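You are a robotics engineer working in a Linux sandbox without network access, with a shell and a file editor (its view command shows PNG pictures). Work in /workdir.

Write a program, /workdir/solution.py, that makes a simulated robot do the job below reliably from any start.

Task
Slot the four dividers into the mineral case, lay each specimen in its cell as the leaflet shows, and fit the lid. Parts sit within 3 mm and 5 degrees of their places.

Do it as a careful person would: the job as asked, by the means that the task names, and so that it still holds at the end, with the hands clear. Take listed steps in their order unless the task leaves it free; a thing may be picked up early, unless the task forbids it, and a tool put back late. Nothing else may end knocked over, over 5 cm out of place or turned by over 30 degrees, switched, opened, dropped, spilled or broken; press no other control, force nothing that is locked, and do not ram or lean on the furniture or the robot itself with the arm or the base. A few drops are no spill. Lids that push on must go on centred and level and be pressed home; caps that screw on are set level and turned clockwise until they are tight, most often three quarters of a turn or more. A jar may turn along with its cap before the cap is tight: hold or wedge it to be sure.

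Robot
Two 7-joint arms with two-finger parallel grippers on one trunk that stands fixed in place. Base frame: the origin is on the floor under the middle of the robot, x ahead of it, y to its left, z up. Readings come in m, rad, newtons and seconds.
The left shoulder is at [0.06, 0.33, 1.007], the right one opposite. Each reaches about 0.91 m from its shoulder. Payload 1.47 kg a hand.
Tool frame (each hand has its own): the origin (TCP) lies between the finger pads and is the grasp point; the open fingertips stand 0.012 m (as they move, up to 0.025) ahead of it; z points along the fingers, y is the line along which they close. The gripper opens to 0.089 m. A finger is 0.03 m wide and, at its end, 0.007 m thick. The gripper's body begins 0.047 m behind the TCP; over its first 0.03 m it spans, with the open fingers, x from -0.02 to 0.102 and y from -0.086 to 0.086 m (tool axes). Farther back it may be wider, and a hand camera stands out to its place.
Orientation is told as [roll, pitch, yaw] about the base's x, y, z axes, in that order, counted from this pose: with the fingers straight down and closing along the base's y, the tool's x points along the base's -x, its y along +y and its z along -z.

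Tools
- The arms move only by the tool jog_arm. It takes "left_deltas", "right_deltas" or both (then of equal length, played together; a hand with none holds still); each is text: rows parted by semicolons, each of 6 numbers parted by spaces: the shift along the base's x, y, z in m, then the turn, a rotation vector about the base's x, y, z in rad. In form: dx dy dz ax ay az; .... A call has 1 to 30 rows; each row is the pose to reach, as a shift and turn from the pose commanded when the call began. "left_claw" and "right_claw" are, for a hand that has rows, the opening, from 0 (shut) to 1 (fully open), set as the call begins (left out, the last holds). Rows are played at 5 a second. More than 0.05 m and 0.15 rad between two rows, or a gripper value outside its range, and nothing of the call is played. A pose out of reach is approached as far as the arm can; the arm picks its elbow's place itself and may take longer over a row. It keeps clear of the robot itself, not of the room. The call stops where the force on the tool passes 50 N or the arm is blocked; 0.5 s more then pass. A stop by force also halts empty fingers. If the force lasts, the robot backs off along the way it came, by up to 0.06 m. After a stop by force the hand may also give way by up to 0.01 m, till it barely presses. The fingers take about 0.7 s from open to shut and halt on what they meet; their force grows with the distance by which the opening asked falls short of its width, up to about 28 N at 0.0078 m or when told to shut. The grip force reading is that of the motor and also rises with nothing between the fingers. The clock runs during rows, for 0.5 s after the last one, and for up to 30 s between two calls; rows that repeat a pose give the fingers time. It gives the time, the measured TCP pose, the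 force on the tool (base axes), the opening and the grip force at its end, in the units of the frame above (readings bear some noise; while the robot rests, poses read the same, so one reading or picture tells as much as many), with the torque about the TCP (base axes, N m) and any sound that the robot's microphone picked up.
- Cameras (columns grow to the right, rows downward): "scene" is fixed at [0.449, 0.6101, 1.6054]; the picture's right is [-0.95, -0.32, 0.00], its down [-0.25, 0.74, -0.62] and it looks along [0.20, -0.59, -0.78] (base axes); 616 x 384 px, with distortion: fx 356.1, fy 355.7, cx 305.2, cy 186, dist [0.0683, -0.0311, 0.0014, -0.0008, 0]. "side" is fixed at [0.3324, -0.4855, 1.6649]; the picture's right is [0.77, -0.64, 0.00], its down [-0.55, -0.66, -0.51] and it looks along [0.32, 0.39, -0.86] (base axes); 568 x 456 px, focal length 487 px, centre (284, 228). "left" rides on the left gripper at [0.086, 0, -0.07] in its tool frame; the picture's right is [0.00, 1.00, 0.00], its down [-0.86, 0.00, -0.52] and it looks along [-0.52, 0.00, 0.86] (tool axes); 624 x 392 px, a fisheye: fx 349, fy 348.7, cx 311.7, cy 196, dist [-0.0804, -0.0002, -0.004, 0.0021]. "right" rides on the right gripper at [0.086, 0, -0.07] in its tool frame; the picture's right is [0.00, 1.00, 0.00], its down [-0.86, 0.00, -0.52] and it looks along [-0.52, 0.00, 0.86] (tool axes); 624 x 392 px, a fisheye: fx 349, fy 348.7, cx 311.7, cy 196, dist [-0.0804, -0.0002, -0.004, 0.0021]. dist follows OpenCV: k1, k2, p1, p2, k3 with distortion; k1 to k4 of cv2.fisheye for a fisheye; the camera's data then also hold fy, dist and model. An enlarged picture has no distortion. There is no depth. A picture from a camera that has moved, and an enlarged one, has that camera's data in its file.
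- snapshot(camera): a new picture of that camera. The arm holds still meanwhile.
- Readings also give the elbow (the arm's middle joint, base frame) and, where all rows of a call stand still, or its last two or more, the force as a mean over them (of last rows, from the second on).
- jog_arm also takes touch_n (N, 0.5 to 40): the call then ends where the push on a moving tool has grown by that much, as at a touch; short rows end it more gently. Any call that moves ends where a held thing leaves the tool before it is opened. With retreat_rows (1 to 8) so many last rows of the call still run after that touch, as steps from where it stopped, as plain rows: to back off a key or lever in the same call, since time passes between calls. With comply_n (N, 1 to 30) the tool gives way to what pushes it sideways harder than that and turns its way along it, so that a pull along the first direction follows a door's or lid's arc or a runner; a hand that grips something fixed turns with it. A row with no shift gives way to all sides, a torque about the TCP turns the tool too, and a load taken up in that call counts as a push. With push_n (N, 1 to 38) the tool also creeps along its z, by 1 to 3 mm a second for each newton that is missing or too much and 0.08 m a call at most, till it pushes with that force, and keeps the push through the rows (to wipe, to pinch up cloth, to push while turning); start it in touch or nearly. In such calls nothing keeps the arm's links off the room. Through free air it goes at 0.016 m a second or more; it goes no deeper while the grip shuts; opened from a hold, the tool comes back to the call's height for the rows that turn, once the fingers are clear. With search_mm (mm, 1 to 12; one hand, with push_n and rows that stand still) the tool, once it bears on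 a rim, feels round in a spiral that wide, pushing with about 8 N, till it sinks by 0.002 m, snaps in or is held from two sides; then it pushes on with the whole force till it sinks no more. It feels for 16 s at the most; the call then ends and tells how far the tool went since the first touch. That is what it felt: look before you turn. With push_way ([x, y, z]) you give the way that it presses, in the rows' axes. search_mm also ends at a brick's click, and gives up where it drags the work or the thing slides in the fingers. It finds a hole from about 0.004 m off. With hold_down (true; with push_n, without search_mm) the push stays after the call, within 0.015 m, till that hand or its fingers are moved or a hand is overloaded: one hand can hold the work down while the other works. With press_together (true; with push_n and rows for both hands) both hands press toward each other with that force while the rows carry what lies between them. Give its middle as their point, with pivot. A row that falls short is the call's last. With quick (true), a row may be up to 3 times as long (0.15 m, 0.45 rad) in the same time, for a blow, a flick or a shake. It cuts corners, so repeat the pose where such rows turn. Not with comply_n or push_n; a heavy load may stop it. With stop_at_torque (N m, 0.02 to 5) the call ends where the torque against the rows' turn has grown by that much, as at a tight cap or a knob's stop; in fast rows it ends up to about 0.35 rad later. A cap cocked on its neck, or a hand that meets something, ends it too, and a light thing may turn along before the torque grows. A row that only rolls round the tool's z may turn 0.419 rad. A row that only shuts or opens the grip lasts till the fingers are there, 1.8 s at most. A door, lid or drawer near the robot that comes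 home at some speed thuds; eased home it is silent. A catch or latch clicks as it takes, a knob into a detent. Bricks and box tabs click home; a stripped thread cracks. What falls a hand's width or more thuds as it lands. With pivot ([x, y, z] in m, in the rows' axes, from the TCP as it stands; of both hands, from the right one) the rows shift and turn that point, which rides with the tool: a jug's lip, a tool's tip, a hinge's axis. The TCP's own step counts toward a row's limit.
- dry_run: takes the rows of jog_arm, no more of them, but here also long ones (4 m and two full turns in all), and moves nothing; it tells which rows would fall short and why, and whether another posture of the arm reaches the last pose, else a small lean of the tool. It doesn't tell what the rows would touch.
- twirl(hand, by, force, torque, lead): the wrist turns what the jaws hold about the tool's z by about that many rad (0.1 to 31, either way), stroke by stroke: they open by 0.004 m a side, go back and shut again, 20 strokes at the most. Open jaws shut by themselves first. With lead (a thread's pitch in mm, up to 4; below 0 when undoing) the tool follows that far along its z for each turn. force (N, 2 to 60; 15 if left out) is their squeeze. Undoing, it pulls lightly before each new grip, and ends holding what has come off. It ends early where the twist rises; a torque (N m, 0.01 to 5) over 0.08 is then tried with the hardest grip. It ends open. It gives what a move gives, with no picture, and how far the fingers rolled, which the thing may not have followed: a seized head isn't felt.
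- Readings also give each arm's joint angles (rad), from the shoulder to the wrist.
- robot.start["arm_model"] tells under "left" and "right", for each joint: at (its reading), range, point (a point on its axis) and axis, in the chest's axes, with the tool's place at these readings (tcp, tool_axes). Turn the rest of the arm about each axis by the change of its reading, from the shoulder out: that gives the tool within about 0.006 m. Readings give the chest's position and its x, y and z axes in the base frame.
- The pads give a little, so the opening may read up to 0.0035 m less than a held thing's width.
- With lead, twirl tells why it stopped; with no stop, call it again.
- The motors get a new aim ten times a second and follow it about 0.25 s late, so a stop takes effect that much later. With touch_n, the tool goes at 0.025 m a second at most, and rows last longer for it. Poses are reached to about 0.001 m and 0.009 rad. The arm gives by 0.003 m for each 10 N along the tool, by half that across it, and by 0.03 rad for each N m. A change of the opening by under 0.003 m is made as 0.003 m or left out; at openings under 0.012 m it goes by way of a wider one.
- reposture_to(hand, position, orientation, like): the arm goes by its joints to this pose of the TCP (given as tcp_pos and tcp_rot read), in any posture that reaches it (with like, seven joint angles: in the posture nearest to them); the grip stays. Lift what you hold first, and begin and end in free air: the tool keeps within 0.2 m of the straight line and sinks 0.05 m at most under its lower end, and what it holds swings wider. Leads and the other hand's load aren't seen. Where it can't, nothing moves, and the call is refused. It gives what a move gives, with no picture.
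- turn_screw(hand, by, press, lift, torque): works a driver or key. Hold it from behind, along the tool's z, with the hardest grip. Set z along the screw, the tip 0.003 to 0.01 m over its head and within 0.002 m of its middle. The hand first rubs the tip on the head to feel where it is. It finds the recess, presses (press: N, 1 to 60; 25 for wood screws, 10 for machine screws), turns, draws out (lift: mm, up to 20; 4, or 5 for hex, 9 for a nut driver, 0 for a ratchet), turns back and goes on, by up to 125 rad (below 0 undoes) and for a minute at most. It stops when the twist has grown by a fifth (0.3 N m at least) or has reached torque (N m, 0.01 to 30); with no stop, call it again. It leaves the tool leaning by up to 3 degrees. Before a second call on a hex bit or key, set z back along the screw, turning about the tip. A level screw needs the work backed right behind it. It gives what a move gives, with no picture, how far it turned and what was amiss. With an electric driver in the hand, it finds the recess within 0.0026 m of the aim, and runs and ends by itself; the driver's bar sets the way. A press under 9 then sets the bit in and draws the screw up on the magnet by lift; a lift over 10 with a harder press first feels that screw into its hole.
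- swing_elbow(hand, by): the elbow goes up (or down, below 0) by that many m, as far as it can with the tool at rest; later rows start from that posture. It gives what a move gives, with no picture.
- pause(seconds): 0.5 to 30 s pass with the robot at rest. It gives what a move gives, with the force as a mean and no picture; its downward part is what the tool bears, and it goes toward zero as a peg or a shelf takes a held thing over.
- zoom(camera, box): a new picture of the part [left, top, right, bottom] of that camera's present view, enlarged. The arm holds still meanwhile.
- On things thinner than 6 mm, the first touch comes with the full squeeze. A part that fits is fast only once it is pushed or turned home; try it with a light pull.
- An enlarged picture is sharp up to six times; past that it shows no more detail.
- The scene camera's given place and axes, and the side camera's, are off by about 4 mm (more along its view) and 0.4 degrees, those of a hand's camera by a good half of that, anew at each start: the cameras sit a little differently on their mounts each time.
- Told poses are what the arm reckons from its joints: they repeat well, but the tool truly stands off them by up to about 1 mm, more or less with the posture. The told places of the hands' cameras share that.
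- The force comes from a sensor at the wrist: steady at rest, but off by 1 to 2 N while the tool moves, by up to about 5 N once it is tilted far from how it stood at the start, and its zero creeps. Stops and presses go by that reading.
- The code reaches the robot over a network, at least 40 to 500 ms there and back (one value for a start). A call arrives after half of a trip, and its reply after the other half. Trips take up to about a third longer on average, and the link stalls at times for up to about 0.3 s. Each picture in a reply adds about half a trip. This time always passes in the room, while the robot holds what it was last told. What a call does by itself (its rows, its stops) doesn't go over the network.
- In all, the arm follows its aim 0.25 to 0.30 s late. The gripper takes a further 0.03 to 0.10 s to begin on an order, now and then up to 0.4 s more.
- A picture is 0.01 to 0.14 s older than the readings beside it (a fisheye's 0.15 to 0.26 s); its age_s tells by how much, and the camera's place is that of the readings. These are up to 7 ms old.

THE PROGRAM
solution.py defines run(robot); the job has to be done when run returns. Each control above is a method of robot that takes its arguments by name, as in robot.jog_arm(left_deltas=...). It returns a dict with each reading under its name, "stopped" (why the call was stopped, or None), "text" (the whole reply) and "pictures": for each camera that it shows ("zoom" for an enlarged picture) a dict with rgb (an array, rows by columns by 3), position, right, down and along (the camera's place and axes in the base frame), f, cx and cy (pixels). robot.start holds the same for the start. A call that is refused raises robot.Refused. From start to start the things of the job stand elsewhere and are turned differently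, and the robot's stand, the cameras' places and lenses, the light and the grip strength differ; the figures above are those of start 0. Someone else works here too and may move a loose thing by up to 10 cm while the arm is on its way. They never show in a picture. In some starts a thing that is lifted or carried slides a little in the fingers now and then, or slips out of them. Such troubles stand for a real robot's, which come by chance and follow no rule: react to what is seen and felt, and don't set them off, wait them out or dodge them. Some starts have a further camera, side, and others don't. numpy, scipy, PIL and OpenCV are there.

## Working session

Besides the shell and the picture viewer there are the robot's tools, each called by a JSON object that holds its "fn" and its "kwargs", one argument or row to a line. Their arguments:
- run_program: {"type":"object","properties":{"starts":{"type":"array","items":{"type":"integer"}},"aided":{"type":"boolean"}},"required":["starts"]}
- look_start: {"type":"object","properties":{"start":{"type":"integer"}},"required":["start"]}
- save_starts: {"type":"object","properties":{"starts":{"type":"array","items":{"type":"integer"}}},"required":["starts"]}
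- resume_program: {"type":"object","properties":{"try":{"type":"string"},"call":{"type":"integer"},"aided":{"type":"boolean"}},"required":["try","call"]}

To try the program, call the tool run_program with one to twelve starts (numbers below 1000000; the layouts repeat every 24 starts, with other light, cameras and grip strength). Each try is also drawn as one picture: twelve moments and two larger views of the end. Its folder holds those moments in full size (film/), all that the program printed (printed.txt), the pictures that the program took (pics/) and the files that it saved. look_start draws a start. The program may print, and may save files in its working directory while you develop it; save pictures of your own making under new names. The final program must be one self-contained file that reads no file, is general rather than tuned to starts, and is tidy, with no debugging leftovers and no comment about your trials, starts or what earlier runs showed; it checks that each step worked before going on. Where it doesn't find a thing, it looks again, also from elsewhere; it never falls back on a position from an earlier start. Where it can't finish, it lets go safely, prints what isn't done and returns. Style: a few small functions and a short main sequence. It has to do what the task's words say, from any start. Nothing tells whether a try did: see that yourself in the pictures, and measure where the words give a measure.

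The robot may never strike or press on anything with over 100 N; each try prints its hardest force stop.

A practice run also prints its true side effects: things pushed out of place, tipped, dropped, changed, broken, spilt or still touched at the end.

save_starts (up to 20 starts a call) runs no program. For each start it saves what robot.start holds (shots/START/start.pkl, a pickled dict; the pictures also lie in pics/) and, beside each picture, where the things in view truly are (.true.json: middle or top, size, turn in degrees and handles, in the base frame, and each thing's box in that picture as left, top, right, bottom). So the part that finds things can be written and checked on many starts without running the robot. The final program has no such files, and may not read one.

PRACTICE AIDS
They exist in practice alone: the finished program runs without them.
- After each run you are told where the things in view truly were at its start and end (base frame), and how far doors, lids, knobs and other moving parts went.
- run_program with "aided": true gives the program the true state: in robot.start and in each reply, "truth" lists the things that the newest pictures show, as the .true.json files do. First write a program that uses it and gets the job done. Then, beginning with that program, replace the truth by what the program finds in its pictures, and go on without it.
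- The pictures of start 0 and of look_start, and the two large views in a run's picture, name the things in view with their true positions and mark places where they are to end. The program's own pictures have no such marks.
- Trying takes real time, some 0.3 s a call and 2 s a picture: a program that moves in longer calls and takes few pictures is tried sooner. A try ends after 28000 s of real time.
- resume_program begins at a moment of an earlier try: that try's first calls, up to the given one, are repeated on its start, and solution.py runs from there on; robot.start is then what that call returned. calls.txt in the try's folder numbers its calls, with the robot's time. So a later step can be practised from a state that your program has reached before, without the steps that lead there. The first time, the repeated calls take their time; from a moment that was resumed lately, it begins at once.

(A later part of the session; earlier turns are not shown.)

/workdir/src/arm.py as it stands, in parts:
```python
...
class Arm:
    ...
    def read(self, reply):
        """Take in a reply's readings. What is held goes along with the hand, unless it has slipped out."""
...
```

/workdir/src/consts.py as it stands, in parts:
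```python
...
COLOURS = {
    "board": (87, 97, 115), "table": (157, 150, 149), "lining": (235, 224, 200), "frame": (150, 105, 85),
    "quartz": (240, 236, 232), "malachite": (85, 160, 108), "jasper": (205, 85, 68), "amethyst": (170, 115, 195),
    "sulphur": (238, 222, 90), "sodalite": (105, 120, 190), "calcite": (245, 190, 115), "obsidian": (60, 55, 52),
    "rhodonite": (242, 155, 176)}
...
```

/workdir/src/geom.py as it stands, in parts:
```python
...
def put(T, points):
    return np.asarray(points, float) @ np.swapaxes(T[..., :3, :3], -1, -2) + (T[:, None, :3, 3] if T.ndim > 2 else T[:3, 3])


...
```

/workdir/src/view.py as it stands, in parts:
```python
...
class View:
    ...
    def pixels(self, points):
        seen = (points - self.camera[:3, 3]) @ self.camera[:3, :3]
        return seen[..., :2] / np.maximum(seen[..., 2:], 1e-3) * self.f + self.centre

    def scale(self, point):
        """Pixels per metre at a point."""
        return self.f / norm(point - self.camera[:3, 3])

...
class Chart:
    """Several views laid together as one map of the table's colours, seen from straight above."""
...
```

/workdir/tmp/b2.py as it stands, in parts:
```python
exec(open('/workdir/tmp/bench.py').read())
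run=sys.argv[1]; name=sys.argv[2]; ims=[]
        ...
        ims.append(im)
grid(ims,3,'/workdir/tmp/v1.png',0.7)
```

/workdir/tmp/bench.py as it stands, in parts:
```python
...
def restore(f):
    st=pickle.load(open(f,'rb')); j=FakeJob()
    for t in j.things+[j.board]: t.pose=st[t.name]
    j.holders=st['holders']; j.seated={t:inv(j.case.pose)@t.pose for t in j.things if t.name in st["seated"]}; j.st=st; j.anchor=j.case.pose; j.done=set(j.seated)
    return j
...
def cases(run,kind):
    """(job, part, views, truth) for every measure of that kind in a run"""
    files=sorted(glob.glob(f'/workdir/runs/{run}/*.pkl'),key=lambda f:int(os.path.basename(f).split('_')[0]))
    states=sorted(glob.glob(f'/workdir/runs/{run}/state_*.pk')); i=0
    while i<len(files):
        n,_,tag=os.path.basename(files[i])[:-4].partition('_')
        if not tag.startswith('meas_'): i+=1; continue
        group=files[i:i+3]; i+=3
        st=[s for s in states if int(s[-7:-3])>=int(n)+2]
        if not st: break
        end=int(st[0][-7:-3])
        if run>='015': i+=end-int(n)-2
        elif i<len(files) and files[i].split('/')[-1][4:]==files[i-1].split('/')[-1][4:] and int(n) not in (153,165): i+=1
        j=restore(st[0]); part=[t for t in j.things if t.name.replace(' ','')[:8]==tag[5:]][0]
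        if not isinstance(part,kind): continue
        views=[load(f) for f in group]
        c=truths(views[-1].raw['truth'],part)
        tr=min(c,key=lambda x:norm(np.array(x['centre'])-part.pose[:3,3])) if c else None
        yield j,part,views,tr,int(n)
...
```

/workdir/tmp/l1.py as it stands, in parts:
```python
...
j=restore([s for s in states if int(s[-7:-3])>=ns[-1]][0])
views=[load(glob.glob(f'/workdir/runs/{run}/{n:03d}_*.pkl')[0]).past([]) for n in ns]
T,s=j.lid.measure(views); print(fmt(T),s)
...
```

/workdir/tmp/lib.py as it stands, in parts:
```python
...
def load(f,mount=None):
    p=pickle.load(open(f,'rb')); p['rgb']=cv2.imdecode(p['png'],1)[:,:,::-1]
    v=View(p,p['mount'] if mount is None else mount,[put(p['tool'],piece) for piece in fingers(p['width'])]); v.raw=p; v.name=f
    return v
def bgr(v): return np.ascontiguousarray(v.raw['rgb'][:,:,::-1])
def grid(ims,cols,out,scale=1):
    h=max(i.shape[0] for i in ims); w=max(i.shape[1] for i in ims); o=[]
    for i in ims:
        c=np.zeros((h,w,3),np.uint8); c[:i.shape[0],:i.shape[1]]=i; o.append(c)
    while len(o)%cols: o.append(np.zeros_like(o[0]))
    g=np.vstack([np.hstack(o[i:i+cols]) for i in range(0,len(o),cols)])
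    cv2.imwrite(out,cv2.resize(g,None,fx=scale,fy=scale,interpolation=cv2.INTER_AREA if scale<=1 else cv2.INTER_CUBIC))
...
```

```bash
cd /workdir && for s in 1 3 7 8; do echo == $s; sed '/INSTALL right short/q' runs/021_start$s/log.txt | grep "^INSTALL\|^ROUTE\|^TAKE\|^MEASURE\|PUTDOWN\|^SIGHT\|feel 2\|feel 6\|RAKE" | sed 's/ divider//; s/ ([0-9]*s)//' | cut -c1-170; done
```

```text
== 1
MEASURE far long True [590.3 220.6 759.9] yaw -89.7 tilt 0.6 TRUE [0.59, 0.22, 0.76] yaw 0.0 tilt 0 
ROUTE far long left seat cost 1.2 w 4.0+23.6 take [-1.56 -0.   -0.36] hold [-1.57  0.   -0.37]
TAKE far long True width 3.9 (4.0)
SIGHT far long True [705.7 -44.5 813.8] yaw -89.5 tilt 0.2 TRUE [0.705, -0.045, 0.813] yaw 0.0 tilt 0
  feel 2N left 25.0
SIGHT far long True [706.4 -44.2 815.4] yaw -89.6 tilt 0.5 TRUE [0.706, -0.044, 0.815] yaw 0.0 tilt 0
  feel 2N left 3.2
  feel 6N left 8.2
MEASURE far long True [705.8 -44.4 768.6] yaw -89.9 tilt 0.3 TRUE [0.705, -0.044, 0.768] yaw 0.0 tilt 0 off [-0.1 -0.   0.1] mm [0.3 0.1 0. ] deg
INSTALL far long True call 82 t 243
MEASURE near long True [550.4 220.8 760. ] yaw -89.7 tilt 0.1 TRUE [0.55, 0.22, 0.76] yaw 0.0 tilt 0 
ROUTE near long left seat cost 0.5 w 4.0+23.6 take [ 1.58 -0.    0.01] hold [ 1.57 -0.    0.01]
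TAKE near long True width 3.9 (4.0)
SIGHT near long True [645.  -46.2 816.7] yaw -90.0 tilt 0.2 TRUE [0.645, -0.044, 0.815] yaw 0.0 tilt 0
  feel 2N left 35.4
SIGHT near long True [644.3 -42.2 813.7] yaw -89.6 tilt 0.2 TRUE [0.645, -0.042, 0.813] yaw 0.0 tilt 0
  feel 2N left 32.3
SIGHT near long True [644.6 -44.1 814.6] yaw -89.6 tilt 0.5 TRUE [0.645, -0.044, 0.814] yaw 0.0 tilt 1
  feel 2N left 25.1
SIGHT near long True [644.3 -43.7 815.2] yaw -89.6 tilt 0.1 TRUE [0.645, -0.043, 0.815] yaw 0.0 tilt 0
  feel 2N left 33.9
SIGHT near long True [644.5 -42.8 814.4] yaw -89.5 tilt 0.1 TRUE [0.645, -0.043, 0.814] yaw 0.0 tilt 0
  feel 2N left 33.2
SIGHT near long True [644.4 -43.  814.8] yaw -89.6 tilt 0.4 TRUE [0.645, -0.043, 0.814] yaw 0.0 tilt 1
  feel 2N left 32.3
SIGHT near long True [644.  -44.  814.7] yaw -89.6 tilt 0.4 TRUE [0.644, -0.043, 0.814] yaw 0.0 tilt 1
  feel 2N left 33.7
SIGHT near long True [644.5 -42.7 814.7] yaw -89.6 tilt 0.1 TRUE [0.645, -0.043, 0.814] yaw 0.0 tilt 0
  feel 2N left 24.3
  feel 6N left 8.2
MEASURE near long True [645.3 -45.9 769.1] yaw -89.8 tilt 0.2 TRUE [0.645, -0.045, 0.768] yaw 0.0 tilt 0 off [1.4 0.1 0.6] mm [0.1 0.2 0.1] deg
INSTALL near long True call 187 t 560
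MEASURE left short True [ 810.6 -309.3  760.4] yaw -90.0 tilt 0.2 TRUE [0.81, -0.31, 0.76] yaw 0.0 tilt 0 
ROUTE left short right seat cost 3.0 w 4.0+22.3 take [1.58 0.18 0.06] hold [0.   0.06 0.  ]
TAKE left short True width 3.9 (4.0)
SIGHT left short True [675.1 -10.3 815.8] yaw -180.0 tilt 0.3 TRUE [0.675, -0.01, 0.815] yaw -90.0 tilt 0
  feel 2N left 32.4
SIGHT left short True [674.9 -10.7 813.9] yaw 179.6 tilt 0.1 TRUE [0.675, -0.011, 0.814] yaw 270.0 tilt 0
  feel 2N left 32.7
SIGHT left short True [675.  -10.7 814.9] yaw -179.9 tilt 0.3 TRUE [0.674, -0.011, 0.815] yaw -90.0 tilt 0
  feel 2N left 3.4
  feel 6N left 8.3
MEASURE left short True [674.6 -10.5 768.3] yaw 179.7 tilt 0.2 TRUE [0.674, -0.011, 0.768] yaw 270.0 tilt 0 off [ 0.4 -0.1 -0.2] mm [ 0.   0.2 -0.1] deg
INSTALL left short True call 236 t 688
MEASURE right short True [ 768.3 -310.3  760.3] yaw -90.2 tilt 0.3 TRUE [0.768, -0.31, 0.76] yaw 0.0 tilt 0 
ROUTE right short right seat cost 1.0 w 4.0+23.2 take [1.57 0.03 0.09] hold [-0.    0.08 -0.  ]
TAKE right short True width 3.9 (4.0)
SIGHT right short True [675.8 -78.7 814.9] yaw -179.9 tilt 0.4 TRUE [0.675, -0.079, 0.814] yaw -90.0 tilt 0
  feel 2N left 33.6
SIGHT right short True [674.9 -78.7 814.1] yaw 179.6 tilt 0.3 TRUE [0.674, -0.078, 0.814] yaw 270.0 tilt 0
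  feel 2N left 25.3
SIGHT right short True [675.  -78.8 815.2] yaw -179.8 tilt 0.3 TRUE [0.675, -0.079, 0.815] yaw -90.0 tilt 0
  feel 2N left 33.2
SIGHT right short True [675.  -78.8 813.3] yaw 179.6 tilt 0.3 TRUE [0.675, -0.079, 0.813] yaw 270.0 tilt 0
  feel 2N left 33.8
SIGHT right short True [675.  -78.5 814.6] yaw 179.7 tilt 0.4 TRUE [0.675, -0.078, 0.814] yaw 270.0 tilt 0
  feel 2N left 3.3
  feel 6N left 8.3
MEASURE right short True [674.5 -78.6 768.4] yaw 179.6 tilt 0.5 TRUE [0.674, -0.079, 0.768] yaw 270.0 tilt 0 off [ 0.5 -0.3 -0.1] mm [-0.5  0.2 -0.2] deg
INSTALL right short True call 303 t 861
== 3
MEASURE far long True [549.7 170.3 760. ] yaw -90.1 tilt 0.3 TRUE [0.55, 0.17, 0.76] yaw 0.0 tilt 0 
ROUTE far long right seat cost 0.6 w 4.0+24.0 take [ 1.57 -0.    0.16] hold [1.57 0.   0.16]
TAKE far long True width 4.0 (4.0)
SIGHT far long True [704.6 -94.9 816.3] yaw -90.1 tilt 0.1 TRUE [0.705, -0.095, 0.815] yaw 0.0 tilt 0
  feel 2N left 3.1
  feel 6N left 8.1
MEASURE far long True [705.3 -95.7 768.4] yaw -90.0 tilt 0.2 TRUE [0.705, -0.095, 0.768] yaw 0.0 tilt 0 off [ 0.7 -0.1 -0.1] mm [-0.2  0.  -0.1] deg
INSTALL far long True call 79 t 262
MEASURE near long True [589.5 170.3 760.1] yaw -90.1 tilt 0.6 TRUE [0.59, 0.17, 0.76] yaw 0.0 tilt 0 
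ROUTE near long left seat cost 0.4 w 4.0+21.0 take [-1.57 -0.01 -0.18] hold [-1.57  0.   -0.18]
TAKE near long True width 4.0 (4.0)
MEASURE near long True [589.6 169.6 760.2] yaw -89.9 tilt 0.5 TRUE [0.59, 0.169, 0.76] yaw 0.0 tilt 0 
ROUTE near long left seat cost 0.4 w 4.0+24.0 take [-1.57 -0.01 -0.19] hold [-1.57  0.   -0.19]
TAKE near long True width 4.0 (4.0)
SIGHT near long True [645.3 -95.1 815.7] yaw -89.7 tilt 0.3 TRUE [0.645, -0.095, 0.815] yaw 0.0 tilt 0
  feel 2N left 3.1
  feel 6N left 8.1
MEASURE near long True [645.4 -95.4 768.6] yaw -89.9 tilt 0.0 TRUE [0.645, -0.094, 0.768] yaw 0.0 tilt 0 off [ 0.3 -0.2  0.1] mm [ 0.  0. -0.] deg
INSTALL near long True call 132 t 434
MEASURE left short True [ 770.  -359.6  760.4] yaw -89.8 tilt 0.5 TRUE [0.77, -0.36, 0.76] yaw 0.0 tilt 0 
ROUTE left short right seat cost 1.0 w 4.0+24.0 take [-1.57  0.03 -0.16] hold [0.   0.16 0.  ]
TAKE left short True width 4.0 (4.0)
SIGHT left short True [674.9 -61.1 814.3] yaw 0.2 tilt 0.4 TRUE [0.675, -0.061, 0.814] yaw 90.0 tilt 0
  feel 2N left 29.0
SIGHT left short True [674.7 -61.2 814.9] yaw 0.1 tilt 2.2 TRUE [0.675, -0.061, 0.815] yaw 90.0 tilt 2
  feel 2N left 31.5
SIGHT left short True [675.6 -61.1 815.8] yaw 0.2 tilt 0.3 TRUE [0.676, -0.061, 0.815] yaw 90.0 tilt 0
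  feel 2N left 32.9
SIGHT left short True [675.8 -61.4 815.8] yaw 0.2 tilt 0.1 TRUE [0.676, -0.061, 0.816] yaw 90.0 tilt 0
  feel 2N left 13.2
  feel 6N left 7.8
MEASURE left short True [676.7 -60.4 768.5] yaw 0.3 tilt 0.6 TRUE [0.676, -0.061, 0.768] yaw 90.0 tilt 0 off [ 0.6  0.3 -0. ] mm [ 0.6 -0.1  0.2] deg
INSTALL left short True call 188 t 588
MEASURE right short True [ 809.9 -360.2  760.5] yaw -89.9 tilt 0.2 TRUE [0.81, -0.36, 0.76] yaw 0.0 tilt 0 
ROUTE right short right seat cost 2.9 w 4.0+21.8 take [-1.59  0.18 -0.21] hold [0.   0.21 0.  ]
TAKE right short True width 4.0 (4.0)
SIGHT right short True [ 676.4 -129.2  815.5] yaw 0.1 tilt 0.3 TRUE [0.676, -0.129, 0.815] yaw 90.0 tilt 0
  feel 2N left 2.8
  feel 6N left 7.8
MEASURE right short True [ 674.4 -128.9  768.4] yaw 0.1 tilt 0.8 TRUE [0.674, -0.129, 0.768] yaw 90.0 tilt 0 off [ 0.   0.2 -0.1] mm [ 0.8 -0.1  0.2] deg
INSTALL right short True call 219 t 682
== 7
MEASURE far long True [549.8 220.5 759.8] yaw -90.1 tilt 0.2 TRUE [0.55, 0.22, 0.76] yaw 0.0 tilt 0 
ROUTE far long right seat cost 0.8 w 4.0+23.9 take [ 1.57 -0.    0.2 ] hold [1.57 0.   0.2 ]
TAKE far long True width 3.9 (4.0)
SIGHT far long True [705.  -44.8 812.7] yaw -90.2 tilt 0.0 TRUE [0.705, -0.045, 0.812] yaw 0.0 tilt 0
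  feel 2N left 3.2
  feel 6N left 8.2
MEASURE far long True [705.1 -44.6 768.6] yaw -89.7 tilt 0.0 TRUE [0.705, -0.044, 0.768] yaw 0.0 tilt 0 off [-0.1 -0.2  0.1] mm [-0.  -0.   0.2] deg
INSTALL far long True call 77 t 235
MEASURE near long True [589.7 220.3 759.8] yaw -90.1 tilt 0.3 TRUE [0.59, 0.22, 0.76] yaw 0.0 tilt 0 
ROUTE near long left seat cost 0.5 w 4.0+21.7 take [-1.57 -0.01 -0.05] hold [-1.57  0.   -0.05]
TAKE near long True width 3.9 (4.0)
SIGHT near long True [645.1 -45.7 815.4] yaw -89.9 tilt 0.3 TRUE [0.645, -0.046, 0.815] yaw 0.0 tilt 0
  feel 2N left 3.6
  feel 6N left 8.1
MEASURE near long True [645.3 -45.4 768. ] yaw -89.8 tilt 0.0 TRUE [0.645, -0.045, 0.768] yaw 0.0 tilt 0 off [ 0.5 -0.2 -0.5] mm [ 0.  -0.   0.1] deg
INSTALL near long True call 115 t 348
MEASURE left short True [ 770.3 -309.6  760. ] yaw -89.9 tilt 0.3 TRUE [0.77, -0.31, 0.76] yaw 0.0 tilt 0 
ROUTE left short right seat cost 1.1 w 4.0+21.7 take [1.57 0.03 0.12] hold [0.   0.12 0.  ]
TAKE left short True width 3.9 (4.0)
SIGHT left short True [675.7 -11.1 815. ] yaw -180.0 tilt 0.1 TRUE [0.676, -0.012, 0.815] yaw -90.0 tilt 0
  feel 2N left 32.7
SIGHT left short True [676.2 -10.4 815.1] yaw -180.0 tilt 0.1 TRUE [0.676, -0.011, 0.815] yaw -90.0 tilt 0
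  feel 2N left 13.3
  feel 6N left 17.9
SIGHT left short True [676.3 -10.4 815.4] yaw -180.0 tilt 0.1 TRUE [0.676, -0.011, 0.815] yaw -90.0 tilt 0
  feel 2N left 32.5
SIGHT left short True [676.5 -10.9 815.4] yaw -179.9 tilt 0.1 TRUE [0.676, -0.011, 0.815] yaw -90.0 tilt 0
  feel 2N left 32.7
SIGHT left short True [676.8 -10.3 815.3] yaw -179.9 tilt 0.1 TRUE [0.677, -0.011, 0.815] yaw -90.0 tilt 0
  feel 2N left 2.6
  feel 6N left 7.6
MEASURE left short True [676.  -10.8 768.3] yaw -179.9 tilt 0.1 TRUE [0.676, -0.011, 0.768] yaw -90.0 tilt 0 off [ 0.1 -0.1 -0.2] mm [0.1 0.  0.2] deg
INSTALL left short True call 181 t 506
MEASURE right short True [ 810.1 -309.5  760. ] yaw -89.9 tilt 0.3 TRUE [0.81, -0.31, 0.76] yaw 0.0 tilt 0 
ROUTE right short right seat cost 3.0 w 4.0+24.0 take [1.58 0.18 0.1 ] hold [-0.   0.1 -0. ]
TAKE right short True width 3.9 (4.0)
SIGHT right short True [676.1 -79.6 816.3] yaw 179.9 tilt 0.3 TRUE [0.676, -0.08, 0.816] yaw 270.0 tilt 0
  feel 2N left 33.9
SIGHT right short True [676. -79. 815.] yaw 179.9 tilt 0.3 TRUE [0.676, -0.079, 0.814] yaw 270.0 tilt 0
  feel 2N left 25.0
  feel 6N left 8.4
MEASURE right short True [675.1 -78.6 768.1] yaw 179.9 tilt 0.0 TRUE [0.675, -0.079, 0.768] yaw 270.0 tilt 0 off [ 0.1 -0.2 -0.4] mm [ 0.  0. -0.] deg
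INSTALL right short True call 224 t 622
== 8
MEASURE far long True [590.4 269.4 760. ] yaw -89.9 tilt 0.6 TRUE [0.59, 0.27, 0.76] yaw 0.0 tilt 0 
ROUTE far long left seat cost 0.4 w 4.0+22.5 take [-1.57 -0.01 -0.2 ] hold [-1.57  0.   -0.2 ]
TAKE far long True width 3.9 (4.0)
SIGHT far long True [704.9   4.4 816. ] yaw -90.0 tilt 0.2 TRUE [0.705, 0.005, 0.815] yaw 0.0 tilt 0
  feel 2N left 25.4
SIGHT far long True [705.9   4.2 814.8] yaw -90.0 tilt 0.2 TRUE [0.706, 0.005, 0.814] yaw 0.0 tilt 0
  feel 2N left 3.3
  feel 6N left 8.3
MEASURE far long True [705.2   4.4 768.1] yaw -89.9 tilt 0.1 TRUE [0.705, 0.005, 0.768] yaw 0.0 tilt 0 off [ 0.  -0.1 -0.4] mm [ 0.  -0.1  0. ] deg
INSTALL far long True call 82 t 241
MEASURE near long True [550.  269.7 760.1] yaw -89.9 tilt 0.3 TRUE [0.55, 0.27, 0.76] yaw 0.0 tilt 0 
ROUTE near long left seat cost 0.4 w 4.0+21.0 take [ 1.57 -0.    0.18] hold [ 1.57 -0.    0.18]
TAKE near long True width 3.9 (4.0)
SIGHT near long True [644.9   4.2 814.9] yaw -90.0 tilt 0.2 TRUE [0.645, 0.005, 0.815] yaw 0.0 tilt 0
  feel 2N left 33.7
SIGHT near long True [644.9   3.1 814.6] yaw -90.0 tilt 0.2 TRUE [0.645, 0.004, 0.814] yaw 0.0 tilt 0
  feel 2N left 2.9
  feel 6N left 7.8
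MEASURE near long True [645.1   4.4 768.4] yaw -90.0 tilt 0.2 TRUE [0.645, 0.005, 0.768] yaw 0.0 tilt 0 off [-0.6  0.  -0.1] mm [ 0.1 -0.1 -0.1] deg
INSTALL near long True call 128 t 379
MEASURE left short True [ 810.3 -260.9  760.3] yaw -89.9 tilt 0.2 TRUE [0.81, -0.26, 0.76] yaw 0.0 tilt 0 
ROUTE left short right seat cost 3.0 w 4.0+23.6 take [1.59 0.18 0.24] hold [0.   0.24 0.  ]
TAKE left short True width 3.9 (4.0)
SIGHT left short True [675.9  37.2 814.7] yaw -179.9 tilt 0.8 TRUE [0.676, 0.038, 0.815] yaw -90.0 tilt 1
  feel 2N left 2.1
  feel 6N left 7.0
MEASURE left short True [672.7  37.2 768.4] yaw 179.8 tilt 0.2 TRUE [0.673, 0.038, 0.768] yaw 270.0 tilt 0 off [ 0.1 -0.1 -0.1] mm [0.2 0.1 0. ] deg
INSTALL left short True call 165 t 486
MEASURE right short True [ 765.9 -261.8  760.2] yaw -90.2 tilt 0.3 TRUE [0.766, -0.261, 0.76] yaw 0.0 tilt 0 
ROUTE right short right seat cost 1.0 w 4.0+15.6 take [1.57 0.01 0.2 ] hold [-0.   0.2 -0. ]
TAKE right short True width 3.9 (4.0)
SIGHT right short True [673.1 -31.8 815.5] yaw 179.9 tilt 0.5 TRUE [0.673, -0.031, 0.815] yaw 270.0 tilt 0
  feel 2N left 25.1
SIGHT right short True [671.9 -31.4 815.4] yaw 179.9 tilt 0.1 TRUE [0.672, -0.031, 0.815] yaw 270.0 tilt 0
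  feel 2N left 2.6
  feel 6N left 7.5
MEASURE right short True [671.9 -30.3 768.3] yaw 180.0 tilt 0.0 TRUE [0.672, -0.03, 0.768] yaw 270.0 tilt 0 off [ 0.3 -0.  -0.2] mm [ 0.  -0.   0.2] deg
INSTALL right short True call 210 t 615
```

```bash
cd /workdir && ls runs/021_start1 | sed -n '17,60p' | tr '\n' ' '; cat > tmp/z1.py <<'EOF'
exec(open('/workdir/tmp/bench.py').read())
run='021_start1'; j=restore(sorted(glob.glob(f'runs/{run}/state_*.pk'))[0]); ims=[]
for n in map(int,sys.argv[1:]):
    v=load(glob.glob(f'runs/{run}/{n:03d}_*.pkl')[0]); im=bgr(v)
    for p in ((0.03,0.1,0.035),(-0.03,-0.1,0.035),(0.088,0.034,0.035),(-0.088,-0.034,0.035)):
        q=v.pixels(put(j.case.pose,p)); s=v.scale(put(j.case.pose,p))*0.05/300
        M=np.float32([[s,0,q[0]-150*s],[0,s,q[1]-150*s]]); ims.append(cv2.warpAffine(im,M,(300,300),flags=cv2.WARP_INVERSE_MAP|cv2.INTER_CUBIC))
grid(ims,4,'tmp/v1.png')
EOF
python3 tmp/z1.py 7 9 11
```

```text
017_meas_farlongd.pkl 018_meas_farlongd.pkl 019_meas_farlongd.pkl 020_take_farlongd.pkl 021_sight.pkl 022_sight.pkl 023_sight.pkl 024_sight.pkl 025_sight.pkl 026_sight.pkl 027_meas_farlongd.pkl 028_meas_farlongd.pkl 029_meas_farlongd.pkl 030_meas_farlongd.pkl 031_meas_farlongd.pkl 032_meas_nearlong.pkl 033_meas_nearlong.pkl 034_meas_nearlong.pkl 035_take_nearlong.pkl 036_sight.pkl 037_sight.pkl 038_sight.pkl 039_sight.pkl 040_sight.pkl 041_sight.pkl 042_sight.pkl 043_sight.pkl 044_sight.pkl 045_sight.pkl 046_sight.pkl 047_sight.pkl 048_sight.pkl 049_sight.pkl 050_sight.pkl 051_sight.pkl 052_sight.pkl 053_sight.pkl 054_sight.pkl 055_sight.pkl 056_sight.pkl 057_sight.pkl 058_sight.pkl 059_sight.pkl 060_meas_nearlong.pkl 
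```

View /workdir/tmp/v1.png

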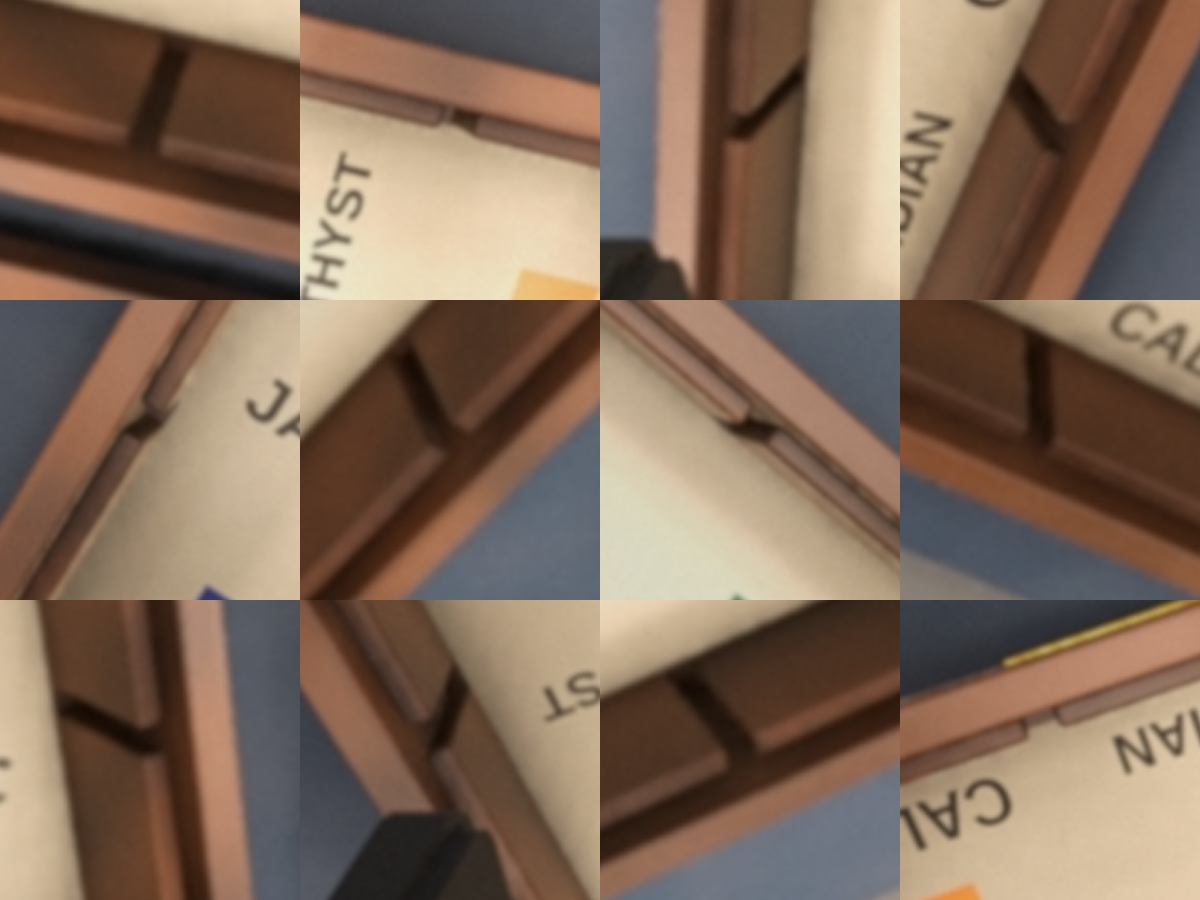

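```bash
cd /workdir && grep -B3 "feel 2N left 3[0-9]\|feel 2N left 25" runs/021_start1/log.txt | grep "^   c" | cut -c1-210 | head -16; ls runs/021_start1 | grep -v pkl | grep -v state; grep -n "touch_n" runs/021_start1/calls.txt | sed -n '3,5p' | cut -c1-600
```

```text
   c58 t178 l 2 [ 0.7057 -0.0331  0.8269] [-1.56  0.   -0.37] err [-0.8  0.1 -0.6] [ 2. -3.  0.] F [0.3, -0.2, -0.2] w 0.0039 26.1 q [ 0.3  1.   0.2  0.9  0.2  1.  -1.2]   
   c59 t181 l 31 [ 0.7057 -0.0331  0.7894] [-1.56  0.   -0.37] err [-0.2 -0.3 25. ] [-0. -4. -1.] F [-0.2, -0.1, 0.2] w 0.0039 25.7 q [ 0.3  1.1  0.2  0.9  0.2  1.  -1.3] {'touch_n': 2.0} SHORT ["stopped in row
   c104 t317 l 2 [ 0.645  -0.0415  0.8196] [ 1.58 -0.    0.01] err [0.1 0.1 0.4] [ 1. -0.  1.] F [0.0, -0.1, 0.2] w 0.0039 25.8 q [ 0.6  1.  -0.2  1.   0.1  1.2  2.1]   
   c105 t318 l 32 [ 0.645  -0.0415  0.7821] [ 1.58 -0.    0.01] err [ 0.3  0.3 35.4] [ 4. -0.  1.] F [-0.2, 0.0, 0.7] w 0.0039 25.3 q [ 0.6  1.  -0.2  1.   0.1  1.2  2.1] {'touch_n': 2.0} SHORT ["stopped in row
   c114 t347 l 2 [ 0.6447 -0.043   0.8207] [ 1.58 -0.    0.02] err [ 0.1 -0.2  0.5] [3. 2. 1.] F [0.1, -0.3, 0.2] w 0.0039 25.7 q [ 0.7  1.  -0.2  1.   0.1  1.2  2.1]   
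   c115 t349 l 32 [ 0.6447 -0.043   0.7832] [ 1.58 -0.    0.02] err [ 0.1 -0.7 32.3] [7. 2. 1.] F [0.3, -0.8, 1.3] w 0.0039 26.3 q [ 0.7  1.  -0.2  1.   0.1  1.2  2.1] {'touch_n': 2.0} SHORT ["stopped in row 7 
   c124 t378 l 2 [ 0.6449 -0.0436  0.8207] [ 1.58 -0.    0.01] err [-0.  -0.2 -0.6] [-3.  1.  1.] F [0.4, 0.0, 0.0] w 0.0039 26.0 q [ 0.6  1.  -0.2  1.   0.1  1.2  2.1]   
   c125 t382 l 31 [ 0.6449 -0.0436  0.7832] [ 1.58 -0.    0.01] err [-0.   0.  25.1] [-3.  1. -1.] F [0.6, 0.0, -0.2] w 0.0039 26.5 q [ 0.6  1.  -0.2  1.   0.1  1.2  2.1] {'touch_n': 2.0} SHORT ["stopped in row
   c134 t411 l 2 [ 0.6453 -0.0426  0.8205] [ 1.58 -0.    0.02] err [-0.1 -0.   0.2] [-4.  1.  1.] F [0.3, 0.1, 0.1] w 0.0039 26.2 q [ 0.6  1.  -0.2  1.   0.1  1.2  2.1]   
   c135 t412 l 32 [ 0.6453 -0.0426  0.783 ] [ 1.58 -0.    0.02] err [ 0.2 -0.5 33.9] [-2.  1.  1.] F [0.2, -0.6, 0.9] w 0.0039 25.7 q [ 0.6  1.  -0.2  1.   0.1  1.2  2.1] {'touch_n': 2.0} SHORT ["stopped in row
   c144 t442 l 2 [ 0.6442 -0.0432  0.8198] [ 1.58 -0.    0.02] err [ 0.2 -0.1  0. ] [ 2. -5.  0.] F [0.2, -0.1, 0.2] w 0.0039 25.7 q [ 0.7  1.  -0.2  1.   0.1  1.2  2.1]   
   c145 t443 l 32 [ 0.6442 -0.0432  0.7823] [ 1.58 -0.    0.02] err [ 0.1 -0.3 33.2] [ 2. -3.  2.] F [-0.1, -0.8, 0.0] w 0.0039 25.8 q [ 0.7  1.  -0.2  1.   0.1  1.2  2.1] {'touch_n': 2.0} SHORT ["stopped in ro
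   c153 t466 l 2 [ 0.6454 -0.0437  0.8206] [ 1.58 -0.    0.02] err [-0.4 -0.   0.8] [ 2. -3.  1.] F [0.0, 0.0, 0.1] w 0.0039 25.4 q [ 0.7  1.  -0.2  1.   0.1  1.2  2.1]   
   c154 t468 l 32 [ 0.6454 -0.0437  0.7831] [ 1.58 -0.    0.02] err [-0.5  0.3 32.3] [ 2. -3.  1.] F [0.1, -0.3, 0.0] w 0.0039 25.9 q [ 0.7  1.  -0.2  1.   0.1  1.2  2.1] {'touch_n': 2.0} SHORT ["stopped in row
   c162 t490 l 2 [ 0.6447 -0.0419  0.8204] [ 1.58 -0.    0.01] err [ 0.  -0.1 -0.4] [0. 6. 1.] F [0.2, -0.3, 0.2] w 0.0039 26.1 q [ 0.6  1.  -0.2  1.   0.1  1.2  2.1]   
   c163 t492 l 32 [ 0.6447 -0.0419  0.7829] [ 1.58 -0.    0.01] err [ 0.1 -0.  33.7] [4. 6. 1.] F [0.1, -0.4, 1.4] w 0.0039 25.8 q [ 0.6  1.  -0.2  1.   0.1  1.2  2.1] {'touch_n': 2.0} SHORT ["stopped in row 6 
calls.txt
film
film.png
log.txt
pics
printed.txt
solution.py
```

```bash
cd /workdir && cat > tmp/s3.py <<'EOF'
exec(open('/workdir/tmp/bench.py').read())
ims=[]
for run in sys.argv[2:]:
    views=[load(f) for f in sorted(glob.glob(f'runs/{run}/00[1-6]_*.pkl'))]
    ch=Chart(views); m=ch.maps[sys.argv[1]]
    rgb=sum(ch.maps[n][...,None]*np.array(c) for n,c in COLOURS.items())
    ims+= [np.uint8(rgb[::-1,::-1,::-1]),np.uint8(np.dstack([m*255]*3)[::-1,::-1])]
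grid(ims,2,'tmp/v1.png',1)
EOF
python3 tmp/s3.py sulphur 021_start1 021_start7 021_start8 021_start3
```

```text
(no output)
```

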